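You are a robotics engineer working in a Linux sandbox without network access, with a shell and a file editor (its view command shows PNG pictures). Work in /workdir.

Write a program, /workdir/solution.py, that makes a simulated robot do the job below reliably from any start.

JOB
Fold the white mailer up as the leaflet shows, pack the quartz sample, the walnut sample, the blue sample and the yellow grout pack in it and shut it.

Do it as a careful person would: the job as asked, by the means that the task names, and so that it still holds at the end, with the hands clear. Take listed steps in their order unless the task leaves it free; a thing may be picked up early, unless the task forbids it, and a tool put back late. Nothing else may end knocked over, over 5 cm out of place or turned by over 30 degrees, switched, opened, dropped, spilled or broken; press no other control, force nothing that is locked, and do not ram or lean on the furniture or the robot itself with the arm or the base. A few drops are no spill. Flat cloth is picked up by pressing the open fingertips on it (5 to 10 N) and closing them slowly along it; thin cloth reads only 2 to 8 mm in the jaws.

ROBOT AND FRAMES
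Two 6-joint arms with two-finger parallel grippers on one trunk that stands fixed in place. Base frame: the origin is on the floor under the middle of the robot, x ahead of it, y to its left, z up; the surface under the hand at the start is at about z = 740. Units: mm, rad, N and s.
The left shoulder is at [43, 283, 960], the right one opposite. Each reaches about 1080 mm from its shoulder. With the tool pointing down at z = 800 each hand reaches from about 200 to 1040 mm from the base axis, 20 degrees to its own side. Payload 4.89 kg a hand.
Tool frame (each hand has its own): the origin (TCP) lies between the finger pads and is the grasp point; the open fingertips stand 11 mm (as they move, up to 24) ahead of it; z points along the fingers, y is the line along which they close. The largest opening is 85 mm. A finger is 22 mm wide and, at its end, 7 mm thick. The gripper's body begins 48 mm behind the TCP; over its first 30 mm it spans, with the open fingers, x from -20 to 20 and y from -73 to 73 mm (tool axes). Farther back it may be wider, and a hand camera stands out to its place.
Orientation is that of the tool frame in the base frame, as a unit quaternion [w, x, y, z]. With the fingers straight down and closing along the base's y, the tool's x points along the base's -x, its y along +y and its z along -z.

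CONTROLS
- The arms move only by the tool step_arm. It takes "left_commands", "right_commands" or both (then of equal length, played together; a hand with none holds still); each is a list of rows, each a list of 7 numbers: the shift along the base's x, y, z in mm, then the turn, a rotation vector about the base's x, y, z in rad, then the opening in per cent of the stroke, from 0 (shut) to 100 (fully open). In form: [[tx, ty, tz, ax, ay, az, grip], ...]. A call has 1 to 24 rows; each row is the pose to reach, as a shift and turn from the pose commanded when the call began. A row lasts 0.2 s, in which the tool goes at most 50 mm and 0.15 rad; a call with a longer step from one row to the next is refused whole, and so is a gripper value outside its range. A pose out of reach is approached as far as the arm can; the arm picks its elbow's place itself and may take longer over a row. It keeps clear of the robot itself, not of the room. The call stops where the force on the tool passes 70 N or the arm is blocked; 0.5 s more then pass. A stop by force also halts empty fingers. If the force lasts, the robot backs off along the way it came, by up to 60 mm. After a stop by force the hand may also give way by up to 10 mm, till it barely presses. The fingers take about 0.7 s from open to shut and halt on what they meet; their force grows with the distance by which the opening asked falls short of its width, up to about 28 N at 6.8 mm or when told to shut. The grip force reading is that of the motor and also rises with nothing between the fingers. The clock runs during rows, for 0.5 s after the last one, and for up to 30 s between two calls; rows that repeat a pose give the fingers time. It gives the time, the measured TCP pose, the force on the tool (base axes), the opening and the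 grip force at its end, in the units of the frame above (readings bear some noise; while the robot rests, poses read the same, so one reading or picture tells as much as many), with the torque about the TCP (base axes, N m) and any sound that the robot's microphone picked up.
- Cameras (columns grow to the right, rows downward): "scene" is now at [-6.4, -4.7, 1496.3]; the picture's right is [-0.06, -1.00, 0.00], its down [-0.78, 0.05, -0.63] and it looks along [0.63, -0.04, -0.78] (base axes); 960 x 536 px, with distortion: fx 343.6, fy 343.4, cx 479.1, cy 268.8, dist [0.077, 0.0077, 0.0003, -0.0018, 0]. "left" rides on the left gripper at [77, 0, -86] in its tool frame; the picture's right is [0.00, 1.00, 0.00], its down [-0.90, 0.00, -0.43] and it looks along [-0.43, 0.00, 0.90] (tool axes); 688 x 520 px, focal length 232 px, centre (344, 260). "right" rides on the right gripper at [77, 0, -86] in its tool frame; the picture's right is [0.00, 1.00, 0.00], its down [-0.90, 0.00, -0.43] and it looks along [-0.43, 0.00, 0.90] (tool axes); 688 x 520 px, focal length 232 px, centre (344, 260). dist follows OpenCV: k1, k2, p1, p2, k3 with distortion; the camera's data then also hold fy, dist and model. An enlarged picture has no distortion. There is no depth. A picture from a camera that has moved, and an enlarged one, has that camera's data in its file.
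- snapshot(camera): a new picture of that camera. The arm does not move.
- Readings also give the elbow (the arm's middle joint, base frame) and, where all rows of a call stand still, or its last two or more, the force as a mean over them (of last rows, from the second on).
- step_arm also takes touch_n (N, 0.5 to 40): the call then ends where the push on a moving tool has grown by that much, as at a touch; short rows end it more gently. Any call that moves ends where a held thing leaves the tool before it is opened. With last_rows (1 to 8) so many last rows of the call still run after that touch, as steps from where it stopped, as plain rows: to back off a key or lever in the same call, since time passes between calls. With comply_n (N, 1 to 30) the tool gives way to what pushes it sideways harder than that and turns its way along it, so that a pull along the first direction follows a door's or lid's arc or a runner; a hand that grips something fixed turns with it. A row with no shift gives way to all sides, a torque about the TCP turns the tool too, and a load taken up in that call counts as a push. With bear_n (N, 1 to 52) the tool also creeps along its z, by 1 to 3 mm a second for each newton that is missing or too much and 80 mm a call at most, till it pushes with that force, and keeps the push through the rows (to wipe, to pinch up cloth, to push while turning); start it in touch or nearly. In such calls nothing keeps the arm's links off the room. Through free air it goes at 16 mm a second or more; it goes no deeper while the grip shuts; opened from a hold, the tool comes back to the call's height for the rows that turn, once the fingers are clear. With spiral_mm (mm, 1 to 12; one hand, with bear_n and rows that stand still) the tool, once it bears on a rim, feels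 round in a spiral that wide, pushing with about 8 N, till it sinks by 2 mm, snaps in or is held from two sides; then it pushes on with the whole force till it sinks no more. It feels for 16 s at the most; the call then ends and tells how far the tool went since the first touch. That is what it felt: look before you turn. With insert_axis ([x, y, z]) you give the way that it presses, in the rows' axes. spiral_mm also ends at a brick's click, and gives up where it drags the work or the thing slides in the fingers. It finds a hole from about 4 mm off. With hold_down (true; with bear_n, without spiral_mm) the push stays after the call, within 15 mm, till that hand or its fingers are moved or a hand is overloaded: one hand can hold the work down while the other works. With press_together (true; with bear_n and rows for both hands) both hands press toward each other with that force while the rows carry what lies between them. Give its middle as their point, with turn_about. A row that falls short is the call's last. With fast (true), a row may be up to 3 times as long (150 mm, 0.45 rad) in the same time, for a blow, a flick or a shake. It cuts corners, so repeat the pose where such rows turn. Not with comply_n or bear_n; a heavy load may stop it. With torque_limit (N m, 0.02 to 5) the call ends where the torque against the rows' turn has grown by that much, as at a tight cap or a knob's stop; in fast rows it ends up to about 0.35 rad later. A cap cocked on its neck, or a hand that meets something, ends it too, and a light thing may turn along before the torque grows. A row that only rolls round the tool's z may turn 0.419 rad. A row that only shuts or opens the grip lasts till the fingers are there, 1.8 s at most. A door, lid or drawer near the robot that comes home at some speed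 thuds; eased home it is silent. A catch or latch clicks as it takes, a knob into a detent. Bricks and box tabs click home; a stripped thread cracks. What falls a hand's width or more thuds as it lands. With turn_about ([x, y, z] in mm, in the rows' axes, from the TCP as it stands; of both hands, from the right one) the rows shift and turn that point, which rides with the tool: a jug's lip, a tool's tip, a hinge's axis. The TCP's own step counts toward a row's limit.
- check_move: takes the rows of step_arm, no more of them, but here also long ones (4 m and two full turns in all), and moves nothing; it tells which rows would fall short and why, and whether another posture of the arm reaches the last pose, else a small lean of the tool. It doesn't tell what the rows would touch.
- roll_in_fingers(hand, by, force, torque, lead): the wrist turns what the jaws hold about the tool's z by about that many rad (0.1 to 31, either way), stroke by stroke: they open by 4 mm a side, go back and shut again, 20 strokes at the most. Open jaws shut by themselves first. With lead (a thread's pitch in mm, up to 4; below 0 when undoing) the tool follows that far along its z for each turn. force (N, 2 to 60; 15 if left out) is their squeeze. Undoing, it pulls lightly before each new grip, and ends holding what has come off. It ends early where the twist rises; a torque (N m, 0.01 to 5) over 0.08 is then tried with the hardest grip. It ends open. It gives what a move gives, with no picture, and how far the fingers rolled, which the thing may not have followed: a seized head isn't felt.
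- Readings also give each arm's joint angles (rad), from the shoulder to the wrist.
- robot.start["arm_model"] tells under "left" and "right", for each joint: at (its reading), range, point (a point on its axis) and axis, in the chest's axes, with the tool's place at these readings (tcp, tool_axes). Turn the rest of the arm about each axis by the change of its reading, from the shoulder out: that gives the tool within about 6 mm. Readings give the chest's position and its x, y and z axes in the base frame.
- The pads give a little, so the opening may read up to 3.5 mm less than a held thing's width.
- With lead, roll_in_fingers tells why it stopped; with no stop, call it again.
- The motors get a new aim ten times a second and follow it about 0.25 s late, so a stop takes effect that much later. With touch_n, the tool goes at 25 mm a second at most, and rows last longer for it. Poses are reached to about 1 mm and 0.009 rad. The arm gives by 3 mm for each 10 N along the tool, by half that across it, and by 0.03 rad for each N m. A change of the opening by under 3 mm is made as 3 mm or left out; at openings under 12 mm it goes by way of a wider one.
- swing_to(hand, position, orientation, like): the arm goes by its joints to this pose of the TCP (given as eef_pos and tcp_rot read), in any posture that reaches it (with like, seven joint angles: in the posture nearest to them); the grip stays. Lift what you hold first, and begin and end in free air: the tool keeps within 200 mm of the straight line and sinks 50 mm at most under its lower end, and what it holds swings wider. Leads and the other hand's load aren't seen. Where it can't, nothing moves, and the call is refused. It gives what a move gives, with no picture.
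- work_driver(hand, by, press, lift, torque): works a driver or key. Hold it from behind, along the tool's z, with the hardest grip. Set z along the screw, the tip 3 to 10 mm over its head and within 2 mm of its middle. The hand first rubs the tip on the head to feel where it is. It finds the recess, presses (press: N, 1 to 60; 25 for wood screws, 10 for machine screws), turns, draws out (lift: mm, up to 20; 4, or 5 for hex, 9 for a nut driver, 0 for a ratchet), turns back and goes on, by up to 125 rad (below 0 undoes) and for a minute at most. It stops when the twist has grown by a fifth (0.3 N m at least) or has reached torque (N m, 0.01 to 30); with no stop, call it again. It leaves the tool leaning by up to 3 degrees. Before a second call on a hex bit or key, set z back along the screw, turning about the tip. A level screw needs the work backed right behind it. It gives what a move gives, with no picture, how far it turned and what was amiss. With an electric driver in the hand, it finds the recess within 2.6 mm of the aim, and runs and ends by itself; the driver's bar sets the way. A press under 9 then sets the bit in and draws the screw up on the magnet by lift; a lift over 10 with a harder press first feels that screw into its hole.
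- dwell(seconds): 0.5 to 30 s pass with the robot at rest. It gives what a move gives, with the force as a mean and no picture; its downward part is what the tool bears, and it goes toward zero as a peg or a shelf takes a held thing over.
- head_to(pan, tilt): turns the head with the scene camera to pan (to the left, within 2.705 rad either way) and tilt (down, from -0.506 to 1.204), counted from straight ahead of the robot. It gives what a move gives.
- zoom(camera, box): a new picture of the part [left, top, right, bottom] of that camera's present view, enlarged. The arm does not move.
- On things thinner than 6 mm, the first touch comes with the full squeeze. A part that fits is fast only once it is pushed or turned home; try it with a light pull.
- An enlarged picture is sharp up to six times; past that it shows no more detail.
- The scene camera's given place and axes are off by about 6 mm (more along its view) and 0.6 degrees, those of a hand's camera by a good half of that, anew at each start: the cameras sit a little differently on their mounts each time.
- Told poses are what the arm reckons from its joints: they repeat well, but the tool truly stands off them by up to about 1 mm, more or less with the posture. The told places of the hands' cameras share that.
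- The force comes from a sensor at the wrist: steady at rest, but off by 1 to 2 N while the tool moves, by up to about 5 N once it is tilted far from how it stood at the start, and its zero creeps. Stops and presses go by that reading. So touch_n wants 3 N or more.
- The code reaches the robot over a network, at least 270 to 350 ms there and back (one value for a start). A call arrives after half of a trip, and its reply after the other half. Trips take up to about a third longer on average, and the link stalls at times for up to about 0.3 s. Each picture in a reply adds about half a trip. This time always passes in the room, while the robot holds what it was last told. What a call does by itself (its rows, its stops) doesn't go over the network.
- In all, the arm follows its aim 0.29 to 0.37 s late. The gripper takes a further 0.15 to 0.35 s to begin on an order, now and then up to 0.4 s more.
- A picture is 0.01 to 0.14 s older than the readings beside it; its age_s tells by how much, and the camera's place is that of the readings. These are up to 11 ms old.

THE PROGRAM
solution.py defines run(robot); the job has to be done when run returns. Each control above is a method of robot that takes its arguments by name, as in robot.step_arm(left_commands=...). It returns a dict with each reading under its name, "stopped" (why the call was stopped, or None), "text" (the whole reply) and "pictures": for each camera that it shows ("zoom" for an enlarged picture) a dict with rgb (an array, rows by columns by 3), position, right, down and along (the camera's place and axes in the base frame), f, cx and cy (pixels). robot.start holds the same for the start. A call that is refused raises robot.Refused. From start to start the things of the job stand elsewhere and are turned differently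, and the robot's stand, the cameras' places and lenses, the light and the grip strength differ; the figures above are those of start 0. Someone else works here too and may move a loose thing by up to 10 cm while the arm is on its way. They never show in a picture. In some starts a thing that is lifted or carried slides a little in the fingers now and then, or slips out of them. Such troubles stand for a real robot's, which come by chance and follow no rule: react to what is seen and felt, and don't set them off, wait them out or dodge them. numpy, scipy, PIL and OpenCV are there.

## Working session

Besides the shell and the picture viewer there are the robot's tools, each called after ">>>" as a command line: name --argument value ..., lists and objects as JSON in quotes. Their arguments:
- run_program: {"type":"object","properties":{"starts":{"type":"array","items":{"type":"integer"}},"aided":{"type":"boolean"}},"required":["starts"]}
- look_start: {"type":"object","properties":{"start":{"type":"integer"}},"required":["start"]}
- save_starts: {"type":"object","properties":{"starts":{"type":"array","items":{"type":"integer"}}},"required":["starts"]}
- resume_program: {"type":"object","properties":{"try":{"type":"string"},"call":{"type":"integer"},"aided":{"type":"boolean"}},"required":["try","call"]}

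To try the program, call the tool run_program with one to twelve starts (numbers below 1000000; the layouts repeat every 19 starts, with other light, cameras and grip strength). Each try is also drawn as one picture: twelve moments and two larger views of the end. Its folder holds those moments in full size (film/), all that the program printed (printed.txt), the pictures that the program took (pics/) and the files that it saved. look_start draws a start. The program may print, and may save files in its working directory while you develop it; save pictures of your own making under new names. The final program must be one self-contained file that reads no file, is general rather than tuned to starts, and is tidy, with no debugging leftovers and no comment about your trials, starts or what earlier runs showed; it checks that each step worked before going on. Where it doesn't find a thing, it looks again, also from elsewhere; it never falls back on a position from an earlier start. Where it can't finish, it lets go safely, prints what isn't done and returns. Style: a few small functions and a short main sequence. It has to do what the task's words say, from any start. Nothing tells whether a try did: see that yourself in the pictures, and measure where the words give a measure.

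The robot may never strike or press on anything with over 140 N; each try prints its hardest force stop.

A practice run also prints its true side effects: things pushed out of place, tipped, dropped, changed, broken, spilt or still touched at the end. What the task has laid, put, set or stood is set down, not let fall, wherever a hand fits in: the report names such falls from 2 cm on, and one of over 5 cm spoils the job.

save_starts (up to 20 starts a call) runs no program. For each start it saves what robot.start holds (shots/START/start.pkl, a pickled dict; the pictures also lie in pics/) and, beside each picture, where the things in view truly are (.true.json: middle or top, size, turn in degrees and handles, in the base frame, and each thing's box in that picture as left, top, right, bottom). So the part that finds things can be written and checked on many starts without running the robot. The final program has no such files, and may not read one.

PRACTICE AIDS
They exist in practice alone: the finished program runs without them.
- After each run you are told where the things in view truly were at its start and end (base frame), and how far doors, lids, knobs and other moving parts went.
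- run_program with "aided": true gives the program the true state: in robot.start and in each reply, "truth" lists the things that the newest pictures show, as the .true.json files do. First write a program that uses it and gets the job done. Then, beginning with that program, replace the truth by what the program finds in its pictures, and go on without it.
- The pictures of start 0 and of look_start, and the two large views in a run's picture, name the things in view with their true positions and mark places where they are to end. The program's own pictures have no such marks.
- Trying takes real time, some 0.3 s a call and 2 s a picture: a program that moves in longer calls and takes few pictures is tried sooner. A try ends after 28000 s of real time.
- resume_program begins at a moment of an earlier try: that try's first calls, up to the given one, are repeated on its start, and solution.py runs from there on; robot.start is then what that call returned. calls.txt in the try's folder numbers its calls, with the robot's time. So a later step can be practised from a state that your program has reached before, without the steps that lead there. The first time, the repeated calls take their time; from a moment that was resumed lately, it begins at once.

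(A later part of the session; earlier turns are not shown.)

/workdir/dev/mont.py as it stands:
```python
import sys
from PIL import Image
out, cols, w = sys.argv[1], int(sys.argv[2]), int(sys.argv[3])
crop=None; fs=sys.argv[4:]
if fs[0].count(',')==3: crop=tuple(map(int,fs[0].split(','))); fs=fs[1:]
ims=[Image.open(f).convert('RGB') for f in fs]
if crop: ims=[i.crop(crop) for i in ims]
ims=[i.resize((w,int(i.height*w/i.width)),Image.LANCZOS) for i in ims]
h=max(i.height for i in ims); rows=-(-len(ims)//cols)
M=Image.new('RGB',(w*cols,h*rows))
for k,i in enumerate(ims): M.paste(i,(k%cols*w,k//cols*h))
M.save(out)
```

>>> run_program --starts '[206,207,208,209,210,211,212,213,214,215,216,217]' --aided false

```text
start 206: the program ran to its end; ended at 915 s after 291 calls; force stops 0; side effects: none; picture: runs/045_start206/film.png
truly, at the start (base frame, mm): white mailer middle [682.0, -36.0, 741.0], turned -63.0 degrees; quartz sample middle [620.0, 285.0, 750.0], turned -75.0 degrees; white mailer inside top [686.0, -34.0, 743.0], turned -63.0 degrees; walnut sample middle [758.0, 323.0, 749.0], turned -14.0 degrees; blue sample middle [643.0, -434.0, 749.0], turned 170.0 degrees; yellow grout pack middle [775.0, -421.0, 749.0], turned -77.0 degrees; white mailer left lid wing middle [808.0, 168.0, 741.0], turned to 0.0 degrees (shut 90.0, open 0.0); white mailer left back ear middle [711.0, 130.0, 741.0], turned to 0.0 degrees (shut 90.0, open 0.0); white mailer left inner wall middle [580.0, 163.0, 741.0], turned to 0.0 degrees (shut 90.0, open 0.0); white mailer left wall top middle [598.0, 128.0, 741.0], turned to 0.0 degrees (shut 90.0, open 0.0); white mailer right front ear middle [653.0, -203.0, 741.0], turned to -0.0 degrees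 (shut 90.0, open 0.0); white mailer front wall middle [591.0, -83.0, 741.0], turned to 0.0 degrees (shut 90.0, open 0.0); white mailer left outer wall middle [616.0, 93.0, 741.0], turned to -0.0 degrees (shut 90.0, open 0.0); white mailer right outer wall middle [748.0, -165.0, 741.0], turned to -0.0 degrees (shut 90.0, open 0.0); white mailer lid middle [864.0, 57.0, 741.0], turned to 0.0 degrees (shut 90.0, open 0.0); white mailer right wall top middle [766.0, -201.0, 741.0], turned to 0.0 degrees (shut 90.0, open 0.0)
truly, at the end (base frame, mm): white mailer middle [623.0, 1.0, 741.0], turned -91.0 degrees; walnut sample middle [628.0, 35.0, 772.0], turned 0.0 degrees
truly, parts that move: white mailer left lid wing turns from 90 (shut) to 0 (open) degrees: 0 at the start, 0 to 161 on the way, 94 at the end; white mailer left back ear turns from 90 (shut) to 0 (open) degrees: 0 at the start, -29.9 to 145.9 on the way, 89.6 at the end; white mailer left inner wall turns from 90 (shut) to 0 (open) degrees: 0 at the start, 0 to 108.9 on the way, 88.1 at the end; white mailer left wall top turns from 90 (shut) to 0 (open) degrees: 0 at the start, -0.3 to 99.4 on the way, 91.3 at the end; white mailer right front ear turns from 90 (shut) to 0 (open) degrees: -0 at the start, -35.8 to 149.4 on the way, 89.6 at the end; white mailer front wall turns from 90 (shut) to 0 (open) degrees: 0 at the start, 0 to 149.1 on the way, 89.3 at the end; white mailer left outer wall turns from 90 (shut) to 0 (open) degrees: -0 at the start, -0 to 90.3 on the way, 89.6 at the end; white mailer right outer wall turns from 90 (shut) to 0 (open) degrees: -0 at the start, -0 to 90.3 on the way, 89.6 at the end

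start 207: the program ran to its end; ended at 930 s after 309 calls; force stops 0; side effects: none; picture: runs/045_start207/film.png
truly, at the start (base frame, mm): white mailer middle [626.0, 18.0, 741.0], turned -83.0 degrees; quartz sample middle [599.0, 387.0, 750.0], turned -120.0 degrees; white mailer inside top [630.0, 19.0, 743.0], turned -83.0 degrees; walnut sample middle [695.0, 355.0, 749.0], turned -95.0 degrees; blue sample middle [540.0, -315.0, 749.0], turned -111.0 degrees; yellow grout pack middle [663.0, -333.0, 749.0], turned -136.0 degrees; white mailer left wall top middle [605.0, 202.0, 741.0], turned to 0.0 degrees (shut 90.0, open 0.0); white mailer left inner wall middle [601.0, 241.0, 741.0], turned to 0.0 degrees (shut 90.0, open 0.0); white mailer left outer wall middle [610.0, 162.0, 741.0], turned to -0.0 degrees (shut 90.0, open 0.0); white mailer left back ear middle [712.0, 164.0, 741.0], turned to 0.0 degrees (shut 90.0, open 0.0); white mailer right inner wall middle [652.0, -205.0, 741.0], turned to 0.0 degrees (shut 90.0, open 0.0); white mailer right wall top middle [647.0, -166.0, 741.0], turned to 0.0 degrees (shut 90.0, open 0.0); white mailer left front ear middle [510.0, 141.0, 741.0], turned to -0.0 degrees (shut 90.0, open 0.0); white mailer right outer wall middle [643.0, -126.0, 741.0], turned to -0.0 degrees (shut 90.0, open 0.0); white mailer right front ear middle [540.0, -128.0, 741.0], turned to -0.0 degrees (shut 90.0, open 0.0); white mailer right back ear middle [742.0, -104.0, 741.0], turned to 0.0 degrees (shut 90.0, open 0.0)
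truly, at the end (base frame, mm): white mailer middle [567.0, 1.0, 741.0], turned -92.0 degrees; walnut sample middle [574.0, 37.0, 772.0], turned 178.0 degrees
truly, parts that move: white mailer left wall top turns from 90 (shut) to 0 (open) degrees: 0 at the start, -0.3 to 96.8 on the way, 88.5 at the end; white mailer left inner wall turns from 90 (shut) to 0 (open) degrees: 0 at the start, 0 to 109.1 on the way, 90.9 at the end; white mailer left outer wall turns from 90 (shut) to 0 (open) degrees: -0 at the start, -0 to 90.3 on the way, 89.6 at the end; white mailer left back ear turns from 90 (shut) to 0 (open) degrees: 0 at the start, -29.5 to 143.9 on the way, 89.6 at the end; white mailer right inner wall turns from 90 (shut) to 0 (open) degrees: 0 at the start, 0 to 109.8 on the way, 88.6 at the end; white mailer right wall top turns from 90 (shut) to 0 (open) degrees: 0 at the start, 0 to 99.7 on the way, 90.8 at the end; white mailer left front ear turns from 90 (shut) to 0 (open) degrees: -0 at the start, -41.5 to 143.7 on the way, 89.6 at the end; white mailer right outer wall turns from 90 (shut) to 0 (open) degrees: -0 at the start, -0 to 90.3 on the way, 89.6 at the end

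start 208: the program ran to its end; ended at 912 s after 308 calls; force stops 0; side effects: none; picture: runs/045_start208/film.png
truly, at the start (base frame, mm): white mailer middle [591.0, 89.0, 741.0], turned -84.0 degrees; quartz sample middle [485.0, 438.0, 750.0], turned -131.0 degrees; white mailer inside top [595.0, 90.0, 743.0], turned -84.0 degrees; walnut sample middle [628.0, 419.0, 749.0], turned -26.0 degrees; blue sample middle [503.0, -355.0, 749.0], turned -10.0 degrees; yellow grout pack middle [637.0, -313.0, 749.0], turned -66.0 degrees; white mailer right inner wall middle [615.0, -133.0, 741.0], turned to 0.0 degrees (shut 90.0, open 0.0); white mailer right wall top middle [611.0, -94.0, 741.0], turned to 0.0 degrees (shut 90.0, open 0.0); white mailer right outer wall middle [606.0, -55.0, 741.0], turned to -0.0 degrees (shut 90.0, open 0.0); white mailer right back ear middle [707.0, -34.0, 741.0], turned to 0.0 degrees (shut 90.0, open 0.0); white mailer right front ear middle [504.0, -56.0, 741.0], turned to -0.0 degrees (shut 90.0, open 0.0); white mailer left wall top middle [571.0, 273.0, 741.0], turned to 0.0 degrees (shut 90.0, open 0.0); white mailer right lid wing middle [808.0, -12.0, 741.0], turned to 0.0 degrees (shut 90.0, open 0.0); white mailer left inner wall middle [567.0, 312.0, 741.0], turned to 0.0 degrees (shut 90.0, open 0.0); white mailer left outer wall middle [575.0, 234.0, 741.0], turned to -0.0 degrees (shut 90.0, open 0.0); white mailer left front ear middle [475.0, 213.0, 741.0], turned to -0.0 degrees (shut 90.0, open 0.0)
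truly, at the end (base frame, mm): white mailer middle [581.0, -1.0, 741.0], turned -89.0 degrees; walnut sample middle [584.0, 33.0, 772.0], turned 1.0 degrees
truly, parts that move: white mailer right inner wall turns from 90 (shut) to 0 (open) degrees: 0 at the start, 0 to 107.8 on the way, 86.7 at the end; white mailer right wall top turns from 90 (shut) to 0 (open) degrees: 0 at the start, -0.1 to 99.7 on the way, 92.8 at the end; white mailer right outer wall turns from 90 (shut) to 0 (open) degrees: -0 at the start, -0 to 90.3 on the way, 89.6 at the end; white mailer right back ear turns from 90 (shut) to 0 (open) degrees: 0 at the start, -30.1 to 145.4 on the way, 89.6 at the end; white mailer right front ear turns from 90 (shut) to 0 (open) degrees: -0 at the start, -36.1 to 151.8 on the way, 89.6 at the end; white mailer left wall top turns from 90 (shut) to 0 (open) degrees: 0 at the start, -0.3 to 98.2 on the way, 89.5 at the end; white mailer right lid wing turns from 90 (shut) to 0 (open) degrees: 0 at the start, 0 to 155.4 on the way, 90.3 at the end; white mailer left inner wall turns from 90 (shut) to 0 (open) degrees: 0 at the start, 0 to 108.7 on the way, 90 at the end

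start 209: the program ran to its end; ended at 976 s after 315 calls; force stops 0; side effects: none; picture: runs/045_start209/film.png
truly, at the start (base frame, mm): white mailer middle [652.0, -54.0, 741.0], turned -114.0 degrees; quartz sample middle [561.0, 282.0, 750.0], turned -27.0 degrees; white mailer inside top [656.0, -56.0, 743.0], turned -114.0 degrees; walnut sample middle [681.0, 273.0, 749.0], turned -111.0 degrees; blue sample middle [566.0, -518.0, 749.0], turned 132.0 degrees; yellow grout pack middle [683.0, -412.0, 749.0], turned 119.0 degrees; white mailer left front ear middle [615.0, 111.0, 741.0], turned to -0.0 degrees (shut 90.0, open 0.0); white mailer left wall top middle [728.0, 114.0, 741.0], turned to 0.0 degrees (shut 90.0, open 0.0); white mailer left inner wall middle [744.0, 150.0, 741.0], turned to 0.0 degrees (shut 90.0, open 0.0); white mailer left outer wall middle [712.0, 78.0, 741.0], turned to -0.0 degrees (shut 90.0, open 0.0); white mailer right inner wall middle [560.0, -258.0, 741.0], turned to 0.0 degrees (shut 90.0, open 0.0); white mailer right back ear middle [689.0, -219.0, 741.0], turned to 0.0 degrees (shut 90.0, open 0.0); white mailer right lid wing middle [788.0, -252.0, 741.0], turned to 0.0 degrees (shut 90.0, open 0.0); white mailer front wall middle [558.0, -12.0, 741.0], turned to 0.0 degrees (shut 90.0, open 0.0); white mailer right wall top middle [576.0, -223.0, 741.0], turned to 0.0 degrees (shut 90.0, open 0.0); white mailer right outer wall middle [592.0, -186.0, 741.0], turned to -0.0 degrees (shut 90.0, open 0.0)
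truly, at the end (base frame, mm): white mailer middle [576.0, -1.0, 741.0], turned -91.0 degrees; walnut sample middle [583.0, 35.0, 772.0], turned 179.0 degrees
truly, parts that move: white mailer left front ear turns from 90 (shut) to 0 (open) degrees: -0 at the start, -35.2 to 143.7 on the way, 89.6 at the end; white mailer left wall top turns from 90 (shut) to 0 (open) degrees: 0 at the start, -0.3 to 99.1 on the way, 92.2 at the end; white mailer left inner wall turns from 90 (shut) to 0 (open) degrees: 0 at the start, 0 to 109.2 on the way, 87.3 at the end; white mailer left outer wall turns from 90 (shut) to 0 (open) degrees: -0 at the start, -0.2 to 90.4 on the way, 89.6 at the end; white mailer right inner wall turns from 90 (shut) to 0 (open) degrees: 0 at the start, 0 to 108.4 on the way, 90.9 at the end; white mailer right back ear turns from 90 (shut) to 0 (open) degrees: 0 at the start, -28.3 to 147.6 on the way, 89.6 at the end; white mailer right lid wing turns from 90 (shut) to 0 (open) degrees: 0 at the start, 0 to 157.2 on the way, 91.8 at the end; white mailer front wall turns from 90 (shut) to 0 (open) degrees: 0 at the start, 0 to 148.9 on the way, 89.3 at the end

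start 210: the program ran to its end; ended at 996 s after 340 calls; force stops 0; side effects: none; picture: runs/045_start210/film.png
truly, at the start (base frame, mm): white mailer middle [585.0, 32.0, 741.0], turned -68.0 degrees; quartz sample middle [467.0, 381.0, 750.0], turned -56.0 degrees; white mailer inside top [588.0, 33.0, 743.0], turned -68.0 degrees; walnut sample middle [616.0, 349.0, 749.0], turned -70.0 degrees; blue sample middle [487.0, -373.0, 749.0], turned -132.0 degrees; yellow grout pack middle [639.0, -352.0, 749.0], turned -118.0 degrees; white mailer left lid wing middle [728.0, 224.0, 741.0], turned to 0.0 degrees (shut 90.0, open 0.0); white mailer left back ear middle [628.0, 195.0, 741.0], turned to 0.0 degrees (shut 90.0, open 0.0); white mailer right front ear middle [541.0, -131.0, 741.0], turned to -0.0 degrees (shut 90.0, open 0.0); white mailer lid middle [774.0, 109.0, 741.0], turned to 0.0 degrees (shut 90.0, open 0.0); white mailer left inner wall middle [501.0, 240.0, 741.0], turned to 0.0 degrees (shut 90.0, open 0.0); white mailer left wall top middle [515.0, 203.0, 741.0], turned to 0.0 degrees (shut 90.0, open 0.0); white mailer tuck flap middle [865.0, 145.0, 741.0], turned to 0.0 degrees (shut 90.0, open 0.0); white mailer left outer wall middle [530.0, 166.0, 741.0], turned to -0.0 degrees (shut 90.0, open 0.0); white mailer back wall middle [680.0, 71.0, 741.0], turned to -0.0 degrees (shut 90.0, open 0.0); white mailer right inner wall middle [669.0, -176.0, 741.0], turned to 0.0 degrees (shut 90.0, open 0.0)
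truly, at the end (base frame, mm): white mailer middle [574.0, -1.0, 741.0], turned -91.0 degrees; walnut sample middle [579.0, 36.0, 772.0], turned -1.0 degrees
truly, parts that move: white mailer left lid wing turns from 90 (shut) to 0 (open) degrees: 0 at the start, 0 to 157.7 on the way, 91.7 at the end; white mailer left back ear turns from 90 (shut) to 0 (open) degrees: 0 at the start, -28.9 to 146.2 on the way, 89.6 at the end; white mailer right front ear turns from 90 (shut) to 0 (open) degrees: -0 at the start, -43 to 155.9 on the way, 89.6 at the end; white mailer lid turns from 90 (shut) to 0 (open) degrees: 0 at the start, -1.3 to 91 on the way, 91 at the end; white mailer left inner wall turns from 90 (shut) to 0 (open) degrees: 0 at the start, 0 to 108.8 on the way, 92.4 at the end; white mailer left wall top turns from 90 (shut) to 0 (open) degrees: 0 at the start, -0.3 to 98.6 on the way, 87 at the end; white mailer tuck flap turns from 90 (shut) to 0 (open) degrees: 0 at the start, 0 to 116.2 on the way, 88.7 at the end; white mailer left outer wall turns from 90 (shut) to 0 (open) degrees: -0 at the start, -0 to 90.3 on the way, 89.6 at the end

start 211: the program ran to its end; ended at 905 s after 292 calls; force stops 0; side effects: none; picture: runs/045_start211/film.png
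truly, at the start (base frame, mm): white mailer middle [712.0, -46.0, 741.0], turned -75.0 degrees; quartz sample middle [653.0, 291.0, 750.0], turned -127.0 degrees; white mailer inside top [716.0, -45.0, 743.0], turned -75.0 degrees; walnut sample middle [785.0, 290.0, 749.0], turned 9.0 degrees; blue sample middle [680.0, -470.0, 749.0], turned -23.0 degrees; yellow grout pack middle [800.0, -415.0, 749.0], turned -90.0 degrees; white mailer left front ear middle [578.0, 57.0, 741.0], turned to -0.0 degrees (shut 90.0, open 0.0); white mailer left inner wall middle [653.0, 170.0, 741.0], turned to 0.0 degrees (shut 90.0, open 0.0); white mailer left wall top middle [663.0, 132.0, 741.0], turned to 0.0 degrees (shut 90.0, open 0.0); white mailer left outer wall middle [674.0, 94.0, 741.0], turned to -0.0 degrees (shut 90.0, open 0.0); white mailer front wall middle [613.0, -73.0, 741.0], turned to 0.0 degrees (shut 90.0, open 0.0); white mailer right inner wall middle [772.0, -262.0, 741.0], turned to 0.0 degrees (shut 90.0, open 0.0); white mailer left back ear middle [774.0, 111.0, 741.0], turned to 0.0 degrees (shut 90.0, open 0.0); white mailer right front ear middle [650.0, -203.0, 741.0], turned to -0.0 degrees (shut 90.0, open 0.0); white mailer right wall top middle [762.0, -224.0, 741.0], turned to 0.0 degrees (shut 90.0, open 0.0); white mailer right outer wall middle [751.0, -186.0, 741.0], turned to -0.0 degrees (shut 90.0, open 0.0)
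truly, at the end (base frame, mm): white mailer middle [634.0, -1.0, 741.0], turned -89.0 degrees; walnut sample middle [640.0, 32.0, 772.0], turned 1.0 degrees
truly, parts that move: white mailer left front ear turns from 90 (shut) to 0 (open) degrees: -0 at the start, -32.3 to 146.8 on the way, 89.6 at the end; white mailer left inner wall turns from 90 (shut) to 0 (open) degrees: 0 at the start, 0 to 108.4 on the way, 89.2 at the end; white mailer left wall top turns from 90 (shut) to 0 (open) degrees: 0 at the start, -0.2 to 99.4 on the way, 90.2 at the end; white mailer left outer wall turns from 90 (shut) to 0 (open) degrees: -0 at the start, -0 to 90.3 on the way, 89.6 at the end; white mailer front wall turns from 90 (shut) to 0 (open) degrees: 0 at the start, 0 to 148.3 on the way, 89.3 at the end; white mailer right inner wall turns from 90 (shut) to 0 (open) degrees: 0 at the start, 0 to 108.6 on the way, 92.8 at the end; white mailer left back ear turns from 90 (shut) to 0 (open) degrees: 0 at the start, -29 to 147.2 on the way, 89.6 at the end; white mailer right front ear turns from 90 (shut) to 0 (open) degrees: -0 at the start, -32.3 to 145.1 on the way, 89.6 at the end

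start 212: the program ran to its end; ended at 300 s after 113 calls; force stops 0; side effects: none; picture: runs/045_start212/film.png
truly, at the start (base frame, mm): white mailer middle [664.0, 4.0, 741.0], turned -74.0 degrees; quartz sample middle [523.0, 400.0, 750.0], turned -174.0 degrees; white mailer inside top [668.0, 5.0, 743.0], turned -74.0 degrees; walnut sample middle [666.0, 375.0, 749.0], turned 152.0 degrees; blue sample middle [552.0, -368.0, 749.0], turned 89.0 degrees; yellow grout pack middle [662.0, -278.0, 749.0], turned -52.0 degrees; white mailer left inner wall middle [601.0, 219.0, 741.0], turned to 0.0 degrees (shut 90.0, open 0.0); white mailer left wall top middle [612.0, 181.0, 741.0], turned to 0.0 degrees (shut 90.0, open 0.0); white mailer left outer wall middle [624.0, 143.0, 741.0], turned to -0.0 degrees (shut 90.0, open 0.0); white mailer left back ear middle [724.0, 162.0, 741.0], turned to 0.0 degrees (shut 90.0, open 0.0); white mailer left front ear middle [529.0, 105.0, 741.0], turned to -0.0 degrees (shut 90.0, open 0.0); white mailer right inner wall middle [727.0, -211.0, 741.0], turned to 0.0 degrees (shut 90.0, open 0.0); white mailer right wall top middle [716.0, -174.0, 741.0], turned to 0.0 degrees (shut 90.0, open 0.0); white mailer right front ear middle [604.0, -154.0, 741.0], turned to -0.0 degrees (shut 90.0, open 0.0); white mailer left lid wing middle [826.0, 181.0, 741.0], turned to 0.0 degrees (shut 90.0, open 0.0); white mailer right outer wall middle [705.0, -135.0, 741.0], turned to -0.0 degrees (shut 90.0, open 0.0)
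truly, at the end (base frame, mm): white mailer middle [441.0, 3.0, 753.0], turned -86.0 degrees; quartz sample middle [523.0, 400.0, 750.0], turned -174.0 degrees; white mailer inside top [445.0, 4.0, 753.0], turned -86.0 degrees; walnut sample middle [666.0, 378.0, 749.0], turned -180.0 degrees; blue sample middle [555.0, -378.0, 749.0], turned 0.0 degrees; yellow grout pack middle [683.0, -378.0, 749.0], turned 0.0 degrees; white mailer right inner wall middle [457.0, -220.0, 753.0], turned to -0.0 degrees (shut 90.0, open 0.0); white mailer left inner wall middle [425.0, 227.0, 752.0], turned to -0.3 degrees (shut 90.0, open 0.0); white mailer left wall top middle [428.0, 188.0, 752.0], turned to -0.6 degrees (shut 90.0, open 0.0); white mailer right wall top middle [455.0, -181.0, 753.0], turned to 0.1 degrees (shut 90.0, open 0.0)
truly, parts that move: white mailer left inner wall turns from 90 (shut) to 0 (open) degrees: 0 at the start, -0.3 to 0.1 on the way, -0.3 at the end; white mailer left wall top turns from 90 (shut) to 0 (open) degrees: 0 at the start, -0.6 to 0.1 on the way, -0.6 at the end; white mailer left outer wall turns from 90 (shut) to 0 (open) degrees: -0 at the start, -0 to -0 on the way, 0 at the end; white mailer left back ear turns from 90 (shut) to 0 (open) degrees: 0 at the start, 0 to 0 on the way, 0 at the end; white mailer left front ear turns from 90 (shut) to 0 (open) degrees: -0 at the start, -38.7 to -0 on the way, -18.1 at the end; white mailer right inner wall turns from 90 (shut) to 0 (open) degrees: 0 at the start, 0 to 0 on the way, -0 at the end; white mailer right wall top turns from 90 (shut) to 0 (open) degrees: 0 at the start, 0 to 0.1 on the way, 0.1 at the end; white mailer right front ear turns from 90 (shut) to 0 (open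) degrees: -0 at the start, -38.7 to -0 on the way, -18.1 at the end
Not done: folding it up, packing, shutting the lid (the mailer is not to be seen).

start 213: the program ran to its end; ended at 960 s after 324 calls; force stops 0; side effects: none; picture: runs/045_start213/film.png
truly, at the start (base frame, mm): white mailer middle [627.0, 111.0, 741.0], turned -127.0 degrees; quartz sample middle [522.0, 516.0, 750.0], turned 145.0 degrees; white mailer inside top [630.0, 109.0, 743.0], turned -127.0 degrees; walnut sample middle [676.0, 426.0, 749.0], turned -48.0 degrees; blue sample middle [531.0, -290.0, 749.0], turned 33.0 degrees; yellow grout pack middle [678.0, -247.0, 749.0], turned -138.0 degrees; white mailer left front ear middle [626.0, 280.0, 741.0], turned to -0.0 degrees (shut 90.0, open 0.0); white mailer left inner wall middle [760.0, 291.0, 741.0], turned to 0.0 degrees (shut 90.0, open 0.0); white mailer left wall top middle [737.0, 260.0, 741.0], turned to 0.0 degrees (shut 90.0, open 0.0); white mailer left outer wall middle [713.0, 227.0, 741.0], turned to -0.0 degrees (shut 90.0, open 0.0); white mailer front wall middle [544.0, 172.0, 741.0], turned to 0.0 degrees (shut 90.0, open 0.0); white mailer right inner wall middle [494.0, -69.0, 741.0], turned to 0.0 degrees (shut 90.0, open 0.0); white mailer right wall top middle [517.0, -37.0, 741.0], turned to 0.0 degrees (shut 90.0, open 0.0); white mailer right back ear middle [628.0, -58.0, 741.0], turned to 0.0 degrees (shut 90.0, open 0.0); white mailer right outer wall middle [541.0, -5.0, 741.0], turned to -0.0 degrees (shut 90.0, open 0.0); white mailer right lid wing middle [718.0, -111.0, 741.0], turned to 0.0 degrees (shut 90.0, open 0.0)
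truly, at the end (base frame, mm): white mailer middle [565.0, 1.0, 741.0], turned -89.0 degrees; walnut sample middle [570.0, 35.0, 772.0], turned 1.0 degrees
truly, parts that move: white mailer left front ear turns from 90 (shut) to 0 (open) degrees: -0 at the start, -37 to 144.7 on the way, 89.6 at the end; white mailer left inner wall turns from 90 (shut) to 0 (open) degrees: 0 at the start, 0 to 108.7 on the way, 86.6 at the end; white mailer left wall top turns from 90 (shut) to 0 (open) degrees: 0 at the start, -0.3 to 98.7 on the way, 92.8 at the end; white mailer left outer wall turns from 90 (shut) to 0 (open) degrees: -0 at the start, -0 to 90.3 on the way, 89.6 at the end; white mailer front wall turns from 90 (shut) to 0 (open) degrees: 0 at the start, 0 to 149.4 on the way, 89.3 at the end; white mailer right inner wall turns from 90 (shut) to 0 (open) degrees: 0 at the start, 0 to 109 on the way, 86.6 at the end; white mailer right wall top turns from 90 (shut) to 0 (open) degrees: 0 at the start, -0.1 to 99.7 on the way, 92.8 at the end; white mailer right back ear turns from 90 (shut) to 0 (open) degrees: 0 at the start, -29.6 to 144.4 on the way, 89.6 at the end

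start 214: the program ran to its end; ended at 925 s after 298 calls; force stops 0; side effects: none; picture: runs/045_start214/film.png
truly, at the start (base frame, mm): white mailer middle [619.0, 35.0, 741.0], turned -84.0 degrees; quartz sample middle [554.0, 470.0, 750.0], turned 164.0 degrees; white mailer inside top [623.0, 36.0, 743.0], turned -84.0 degrees; walnut sample middle [667.0, 422.0, 749.0], turned -102.0 degrees; blue sample middle [557.0, -345.0, 749.0], turned 65.0 degrees; yellow grout pack middle [688.0, -289.0, 749.0], turned -49.0 degrees; white mailer right front ear middle [531.0, -109.0, 741.0], turned to -0.0 degrees (shut 90.0, open 0.0); white mailer right inner wall middle [642.0, -187.0, 741.0], turned to 0.0 degrees (shut 90.0, open 0.0); white mailer right wall top middle [638.0, -148.0, 741.0], turned to 0.0 degrees (shut 90.0, open 0.0); white mailer right outer wall middle [634.0, -109.0, 741.0], turned to -0.0 degrees (shut 90.0, open 0.0); white mailer left inner wall middle [595.0, 258.0, 741.0], turned to 0.0 degrees (shut 90.0, open 0.0); white mailer left wall top middle [599.0, 219.0, 741.0], turned to 0.0 degrees (shut 90.0, open 0.0); white mailer left outer wall middle [604.0, 180.0, 741.0], turned to -0.0 degrees (shut 90.0, open 0.0); white mailer left back ear middle [706.0, 180.0, 741.0], turned to 0.0 degrees (shut 90.0, open 0.0); white mailer front wall middle [516.0, 25.0, 741.0], turned to 0.0 degrees (shut 90.0, open 0.0); white mailer left front ear middle [503.0, 159.0, 741.0], turned to -0.0 degrees (shut 90.0, open 0.0)
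truly, at the end (base frame, mm): white mailer middle [578.0, 3.0, 741.0], turned -92.0 degrees; walnut sample middle [584.0, 39.0, 772.0], turned 178.0 degrees
truly, parts that move: white mailer right front ear turns from 90 (shut) to 0 (open) degrees: -0 at the start, -39.7 to 156.1 on the way, 89.6 at the end; white mailer right inner wall turns from 90 (shut) to 0 (open) degrees: 0 at the start, 0 to 109.7 on the way, 91.7 at the end; white mailer right wall top turns from 90 (shut) to 0 (open) degrees: 0 at the start, -0.1 to 99.8 on the way, 87.7 at the end; white mailer right outer wall turns from 90 (shut) to 0 (open) degrees: -0 at the start, -0 to 90.3 on the way, 89.6 at the end; white mailer left inner wall turns from 90 (shut) to 0 (open) degrees: 0 at the start, 0 to 108.7 on the way, 89.7 at the end; white mailer left wall top turns from 90 (shut) to 0 (open) degrees: 0 at the start, -0.3 to 98.1 on the way, 89.7 at the end; white mailer left outer wall turns from 90 (shut) to 0 (open) degrees: -0 at the start, -0.2 to 90.2 on the way, 89.6 at the end; white mailer left back ear turns from 90 (shut) to 0 (open) degrees: 0 at the start, -29 to 145.6 on the way, 89.6 at the end

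start 215: the program ran to its end; ended at 959 s after 317 calls; force stops 0; side effects: none; picture: runs/045_start215/film.png
truly, at the start (base frame, mm): white mailer middle [617.0, -96.0, 741.0], turned -60.0 degrees; quartz sample middle [522.0, 283.0, 750.0], turned 104.0 degrees; white mailer inside top [621.0, -94.0, 743.0], turned -60.0 degrees; walnut sample middle [643.0, 224.0, 749.0], turned -108.0 degrees; blue sample middle [478.0, -509.0, 749.0], turned -153.0 degrees; yellow grout pack middle [582.0, -374.0, 749.0], turned 99.0 degrees; white mailer right inner wall middle [731.0, -289.0, 741.0], turned to 0.0 degrees (shut 90.0, open 0.0); white mailer right wall top middle [711.0, -255.0, 741.0], turned to 0.0 degrees (shut 90.0, open 0.0); white mailer right outer wall middle [691.0, -221.0, 741.0], turned to -0.0 degrees (shut 90.0, open 0.0); white mailer left back ear middle [636.0, 72.0, 741.0], turned to 0.0 degrees (shut 90.0, open 0.0); white mailer right front ear middle [598.0, -264.0, 741.0], turned to -0.0 degrees (shut 90.0, open 0.0); white mailer left inner wall middle [504.0, 98.0, 741.0], turned to 0.0 degrees (shut 90.0, open 0.0); white mailer left wall top middle [523.0, 64.0, 741.0], turned to 0.0 degrees (shut 90.0, open 0.0); white mailer left lid wing middle [731.0, 116.0, 741.0], turned to 0.0 degrees (shut 90.0, open 0.0); white mailer left outer wall middle [544.0, 29.0, 741.0], turned to -0.0 degrees (shut 90.0, open 0.0); white mailer right back ear middle [773.0, -160.0, 741.0], turned to 0.0 degrees (shut 90.0, open 0.0)
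truly, at the end (base frame, mm): white mailer middle [570.0, 1.0, 741.0], turned -92.0 degrees; walnut sample middle [573.0, 35.0, 772.0], turned 178.0 degrees
truly, parts that move: white mailer right inner wall turns from 90 (shut) to 0 (open) degrees: 0 at the start, 0 to 108.8 on the way, 88.3 at the end; white mailer right wall top turns from 90 (shut) to 0 (open) degrees: 0 at the start, -0.1 to 99.9 on the way, 91.1 at the end; white mailer right outer wall turns from 90 (shut) to 0 (open) degrees: -0 at the start, -0 to 90.3 on the way, 89.6 at the end; white mailer left back ear turns from 90 (shut) to 0 (open) degrees: 0 at the start, -30.5 to 146.6 on the way, 89.6 at the end; white mailer right front ear turns from 90 (shut) to 0 (open) degrees: -0 at the start, -43.3 to 150.8 on the way, 89.6 at the end; white mailer left inner wall turns from 90 (shut) to 0 (open) degrees: 0 at the start, 0 to 109.2 on the way, 88.5 at the end; white mailer left wall top turns from 90 (shut) to 0 (open) degrees: 0 at the start, -0.3 to 98.9 on the way, 90.9 at the end; white mailer left lid wing turns from 90 (shut) to 0 (open) degrees: 0 at the start, 0 to 157.6 on the way, 92 at the end

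start 216: the program ran to its end; ended at 1005 s after 321 calls; force stops 0; side effects: none; picture: runs/045_start216/film.png
truly, at the start (base frame, mm): white mailer middle [590.0, -5.0, 741.0], turned -109.0 degrees; quartz sample middle [515.0, 307.0, 750.0], turned 68.0 degrees; white mailer inside top [594.0, -6.0, 743.0], turned -109.0 degrees; walnut sample middle [650.0, 315.0, 749.0], turned -90.0 degrees; blue sample middle [476.0, -389.0, 749.0], turned 62.0 degrees; yellow grout pack middle [638.0, -374.0, 749.0], turned -44.0 degrees; white mailer left inner wall middle [664.0, 206.0, 741.0], turned to 0.0 degrees (shut 90.0, open 0.0); white mailer left wall top middle [651.0, 169.0, 741.0], turned to 0.0 degrees (shut 90.0, open 0.0); white mailer left outer wall middle [638.0, 132.0, 741.0], turned to -0.0 degrees (shut 90.0, open 0.0); white mailer left front ear middle [539.0, 156.0, 741.0], turned to -0.0 degrees (shut 90.0, open 0.0); white mailer left back ear middle [731.0, 89.0, 741.0], turned to 0.0 degrees (shut 90.0, open 0.0); white mailer right lid wing middle [742.0, -191.0, 741.0], turned to 0.0 degrees (shut 90.0, open 0.0); white mailer right back ear middle [641.0, -166.0, 741.0], turned to 0.0 degrees (shut 90.0, open 0.0); white mailer right inner wall middle [516.0, -217.0, 741.0], turned to 0.0 degrees (shut 90.0, open 0.0); white mailer right wall top middle [529.0, -179.0, 741.0], turned to 0.0 degrees (shut 90.0, open 0.0); white mailer right outer wall middle [542.0, -142.0, 741.0], turned to -0.0 degrees (shut 90.0, open 0.0)
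truly, at the end (base frame, mm): white mailer middle [563.0, -1.0, 741.0], turned -91.0 degrees; walnut sample middle [568.0, 34.0, 772.0], turned 179.0 degrees
truly, parts that move: white mailer left inner wall turns from 90 (shut) to 0 (open) degrees: 0 at the start, 0 to 108.7 on the way, 88.2 at the end; white mailer left wall top turns from 90 (shut) to 0 (open) degrees: 0 at the start, -0.3 to 99.2 on the way, 91.2 at the end; white mailer left outer wall turns from 90 (shut) to 0 (open) degrees: -0 at the start, -0 to 90.4 on the way, 89.6 at the end; white mailer left front ear turns from 90 (shut) to 0 (open) degrees: -0 at the start, -38.4 to 144.6 on the way, 89.6 at the end; white mailer left back ear turns from 90 (shut) to 0 (open) degrees: 0 at the start, -28.2 to 146.2 on the way, 89.6 at the end; white mailer right lid wing turns from 90 (shut) to 0 (open) degrees: 0 at the start, 0 to 158.9 on the way, 92.7 at the end; white mailer right back ear turns from 90 (shut) to 0 (open) degrees: 0 at the start, -28.2 to 145.4 on the way, 89.6 at the end; white mailer right inner wall turns from 90 (shut) to 0 (open) degrees: 0 at the start, 0 to 107.8 on the way, 87.2 at the end

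start 217: the program ran to its end; ended at 1002 s after 326 calls; force stops 0; side effects: none; picture: runs/045_start217/film.png
truly, at the start (base frame, mm): white mailer middle [574.0, -14.0, 741.0], turned -56.0 degrees; quartz sample middle [535.0, 418.0, 750.0], turned -125.0 degrees; white mailer inside top [578.0, -12.0, 743.0], turned -56.0 degrees; walnut sample middle [608.0, 314.0, 749.0], turned -172.0 degrees; blue sample middle [465.0, -325.0, 749.0], turned 75.0 degrees; yellow grout pack middle [610.0, -323.0, 749.0], turned -178.0 degrees; white mailer left lid wing middle [673.0, 205.0, 741.0], turned to 0.0 degrees (shut 90.0, open 0.0); white mailer left back ear middle [582.0, 155.0, 741.0], turned to 0.0 degrees (shut 90.0, open 0.0); white mailer right inner wall middle [701.0, -199.0, 741.0], turned to 0.0 degrees (shut 90.0, open 0.0); white mailer right wall top middle [679.0, -167.0, 741.0], turned to 0.0 degrees (shut 90.0, open 0.0); white mailer right outer wall middle [656.0, -134.0, 741.0], turned to -0.0 degrees (shut 90.0, open 0.0); white mailer left inner wall middle [448.0, 171.0, 741.0], turned to 0.0 degrees (shut 90.0, open 0.0); white mailer left wall top middle [470.0, 138.0, 741.0], turned to 0.0 degrees (shut 90.0, open 0.0); white mailer right front ear middle [567.0, -183.0, 741.0], turned to -0.0 degrees (shut 90.0, open 0.0); white mailer left outer wall middle [492.0, 106.0, 741.0], turned to -0.0 degrees (shut 90.0, open 0.0); white mailer right back ear middle [735.0, -68.0, 741.0], turned to 0.0 degrees (shut 90.0, open 0.0)
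truly, at the end (base frame, mm): white mailer middle [572.0, -2.0, 741.0], turned -90.0 degrees; walnut sample middle [577.0, 34.0, 772.0], turned 179.0 degrees
truly, parts that move: white mailer left lid wing turns from 90 (shut) to 0 (open) degrees: 0 at the start, 0 to 159.2 on the way, 92.7 at the end; white mailer left back ear turns from 90 (shut) to 0 (open) degrees: 0 at the start, -31 to 147.6 on the way, 89.6 at the end; white mailer right inner wall turns from 90 (shut) to 0 (open) degrees: 0 at the start, 0 to 107.9 on the way, 85.6 at the end; white mailer right wall top turns from 90 (shut) to 0 (open) degrees: 0 at the start, -0.1 to 99.6 on the way, 93.8 at the end; white mailer right outer wall turns from 90 (shut) to 0 (open) degrees: -0 at the start, -0 to 90.3 on the way, 89.6 at the end; white mailer left inner wall turns from 90 (shut) to 0 (open) degrees: 0 at the start, 0 to 107.4 on the way, 90.7 at the end; white mailer left wall top turns from 90 (shut) to 0 (open) degrees: 0 at the start, -0.3 to 98.7 on the way, 88.7 at the end; white mailer right front ear turns from 90 (shut) to 0 (open) degrees: -0 at the start, -43 to 155.8 on the way, 89.6 at the end
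```

```bash
cd /workdir; cp solution.py dev/solution_045.py; tail -45 runs/045_start212/calls.txt | tr '\n' ';'; ls runs/045_start212/film runs/045_start212/pics | grep -v json | tr '\n' ' '
```

```text
69 174.9 s step_arm;70 176.4 s step_arm;71 182.2 s step_arm;72 184.9 s step_arm;73 185.3 s zoom;74 190.9 s step_arm;75 192.7 s step_arm;76 198.5 s step_arm;77 200.9 s step_arm;78 204.5 s step_arm;79 204.9 s zoom;80 205.8 s zoom;81 211.6 s step_arm;82 217.2 s step_arm;83 220.0 s step_arm;84 221.8 s step_arm;85 224.5 s step_arm;86 226.3 s step_arm;87 229.3 s step_arm;88 235.8 s step_arm;89 237.7 s step_arm;90 243.5 s step_arm;91 245.3 s step_arm;92 250.1 s step_arm;93 252.1 s step_arm;94 258.9 s step_arm;95 262.1 s step_arm;96 266.0 s dwell;97 271.8 s step_arm;98 273.8 s step_arm;99 279.6 s step_arm;100 281.2 s step_arm;101 281.6 s zoom;102 284.4 s head_to;103 284.7 s snapshot;104 285.2 s zoom;105 287.2 s zoom;106 290.1 s head_to;107 290.4 s snapshot;108 290.9 s zoom;109 293.1 s zoom;110 296.3 s head_to;111 296.7 s snapshot;112 297.2 s zoom;113 299.3 s zoom;runs/045_start212/film: 00_0s.png 01_22s.png 02_48s.png 03_66s.png 04_85s.png 05_104s.png 06_133s.png 07_161s.png 08_193s.png 09_229s.png 10_285s.png 11_300s.png  runs/045_start212/pics: 000_left.png 000_right.png 000_scene.png 003_scene.png 004_zoom.png 008_left.png 009_right.png 013_left.png 014_right.png 017_zoom.png 018_zoom.png 019_zoom.png 022_left.png 034_zoom.png 037_right.png 049_zoom.png 052_right.png 064_zoom.png 074_zoom.png 082_zoom.png 097_zoom.png 105_zoom.png 106_zoom.png 132_zoom.png 134_scene.png 135_zoom.png 136_zoom.png 138_scene.png 139_zoom.png 140_zoom.png 142_scene.png 143_zoom.png 144_zoom.png 
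```

View /workdir/runs/045_start212/film.png

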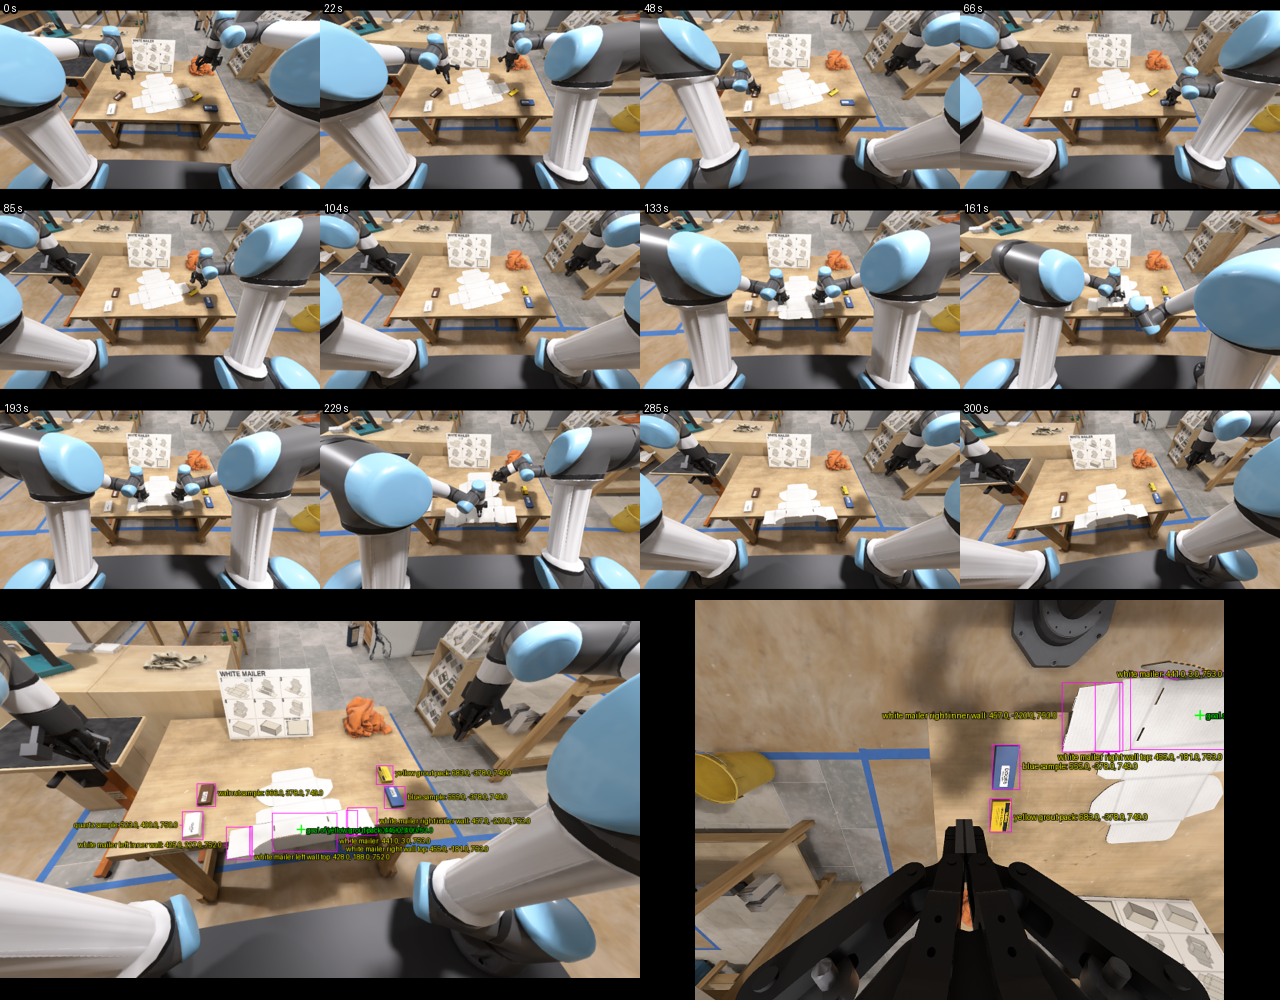

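```bash
cd /workdir/runs/045_start212; python3 ../../dev/mont.py /tmp/m.png 2 800 pics/097_zoom.png pics/105_zoom.png pics/132_zoom.png pics/136_zoom.png; python3 ../../dev/mont.py /tmp/m2.png 2 700 200,100,440,260 film/09_229s.png film/10_285s.png; sed -n '72,102p' calls.txt | cut -c1-150 | head -5; ls; cat pics/132_zoom.json | head -c 600
```

```text
72 184.9 s step_arm
73 185.3 s zoom
74 190.9 s step_arm
75 192.7 s step_arm
76 198.5 s step_arm
calls.txt
film
film.png
pics
printed.txt
solution.py
{"position": [-6.9, 0.0, 1495.3], "right": [0.0002, -1.0, 0.0], "down": [-0.7846, -0.0002, -0.62], "along": [0.62, 0.0001, -0.7846], "f": 964.8, "cx": 473.7, "cy": 273.7, "age_s": 0.044}
```

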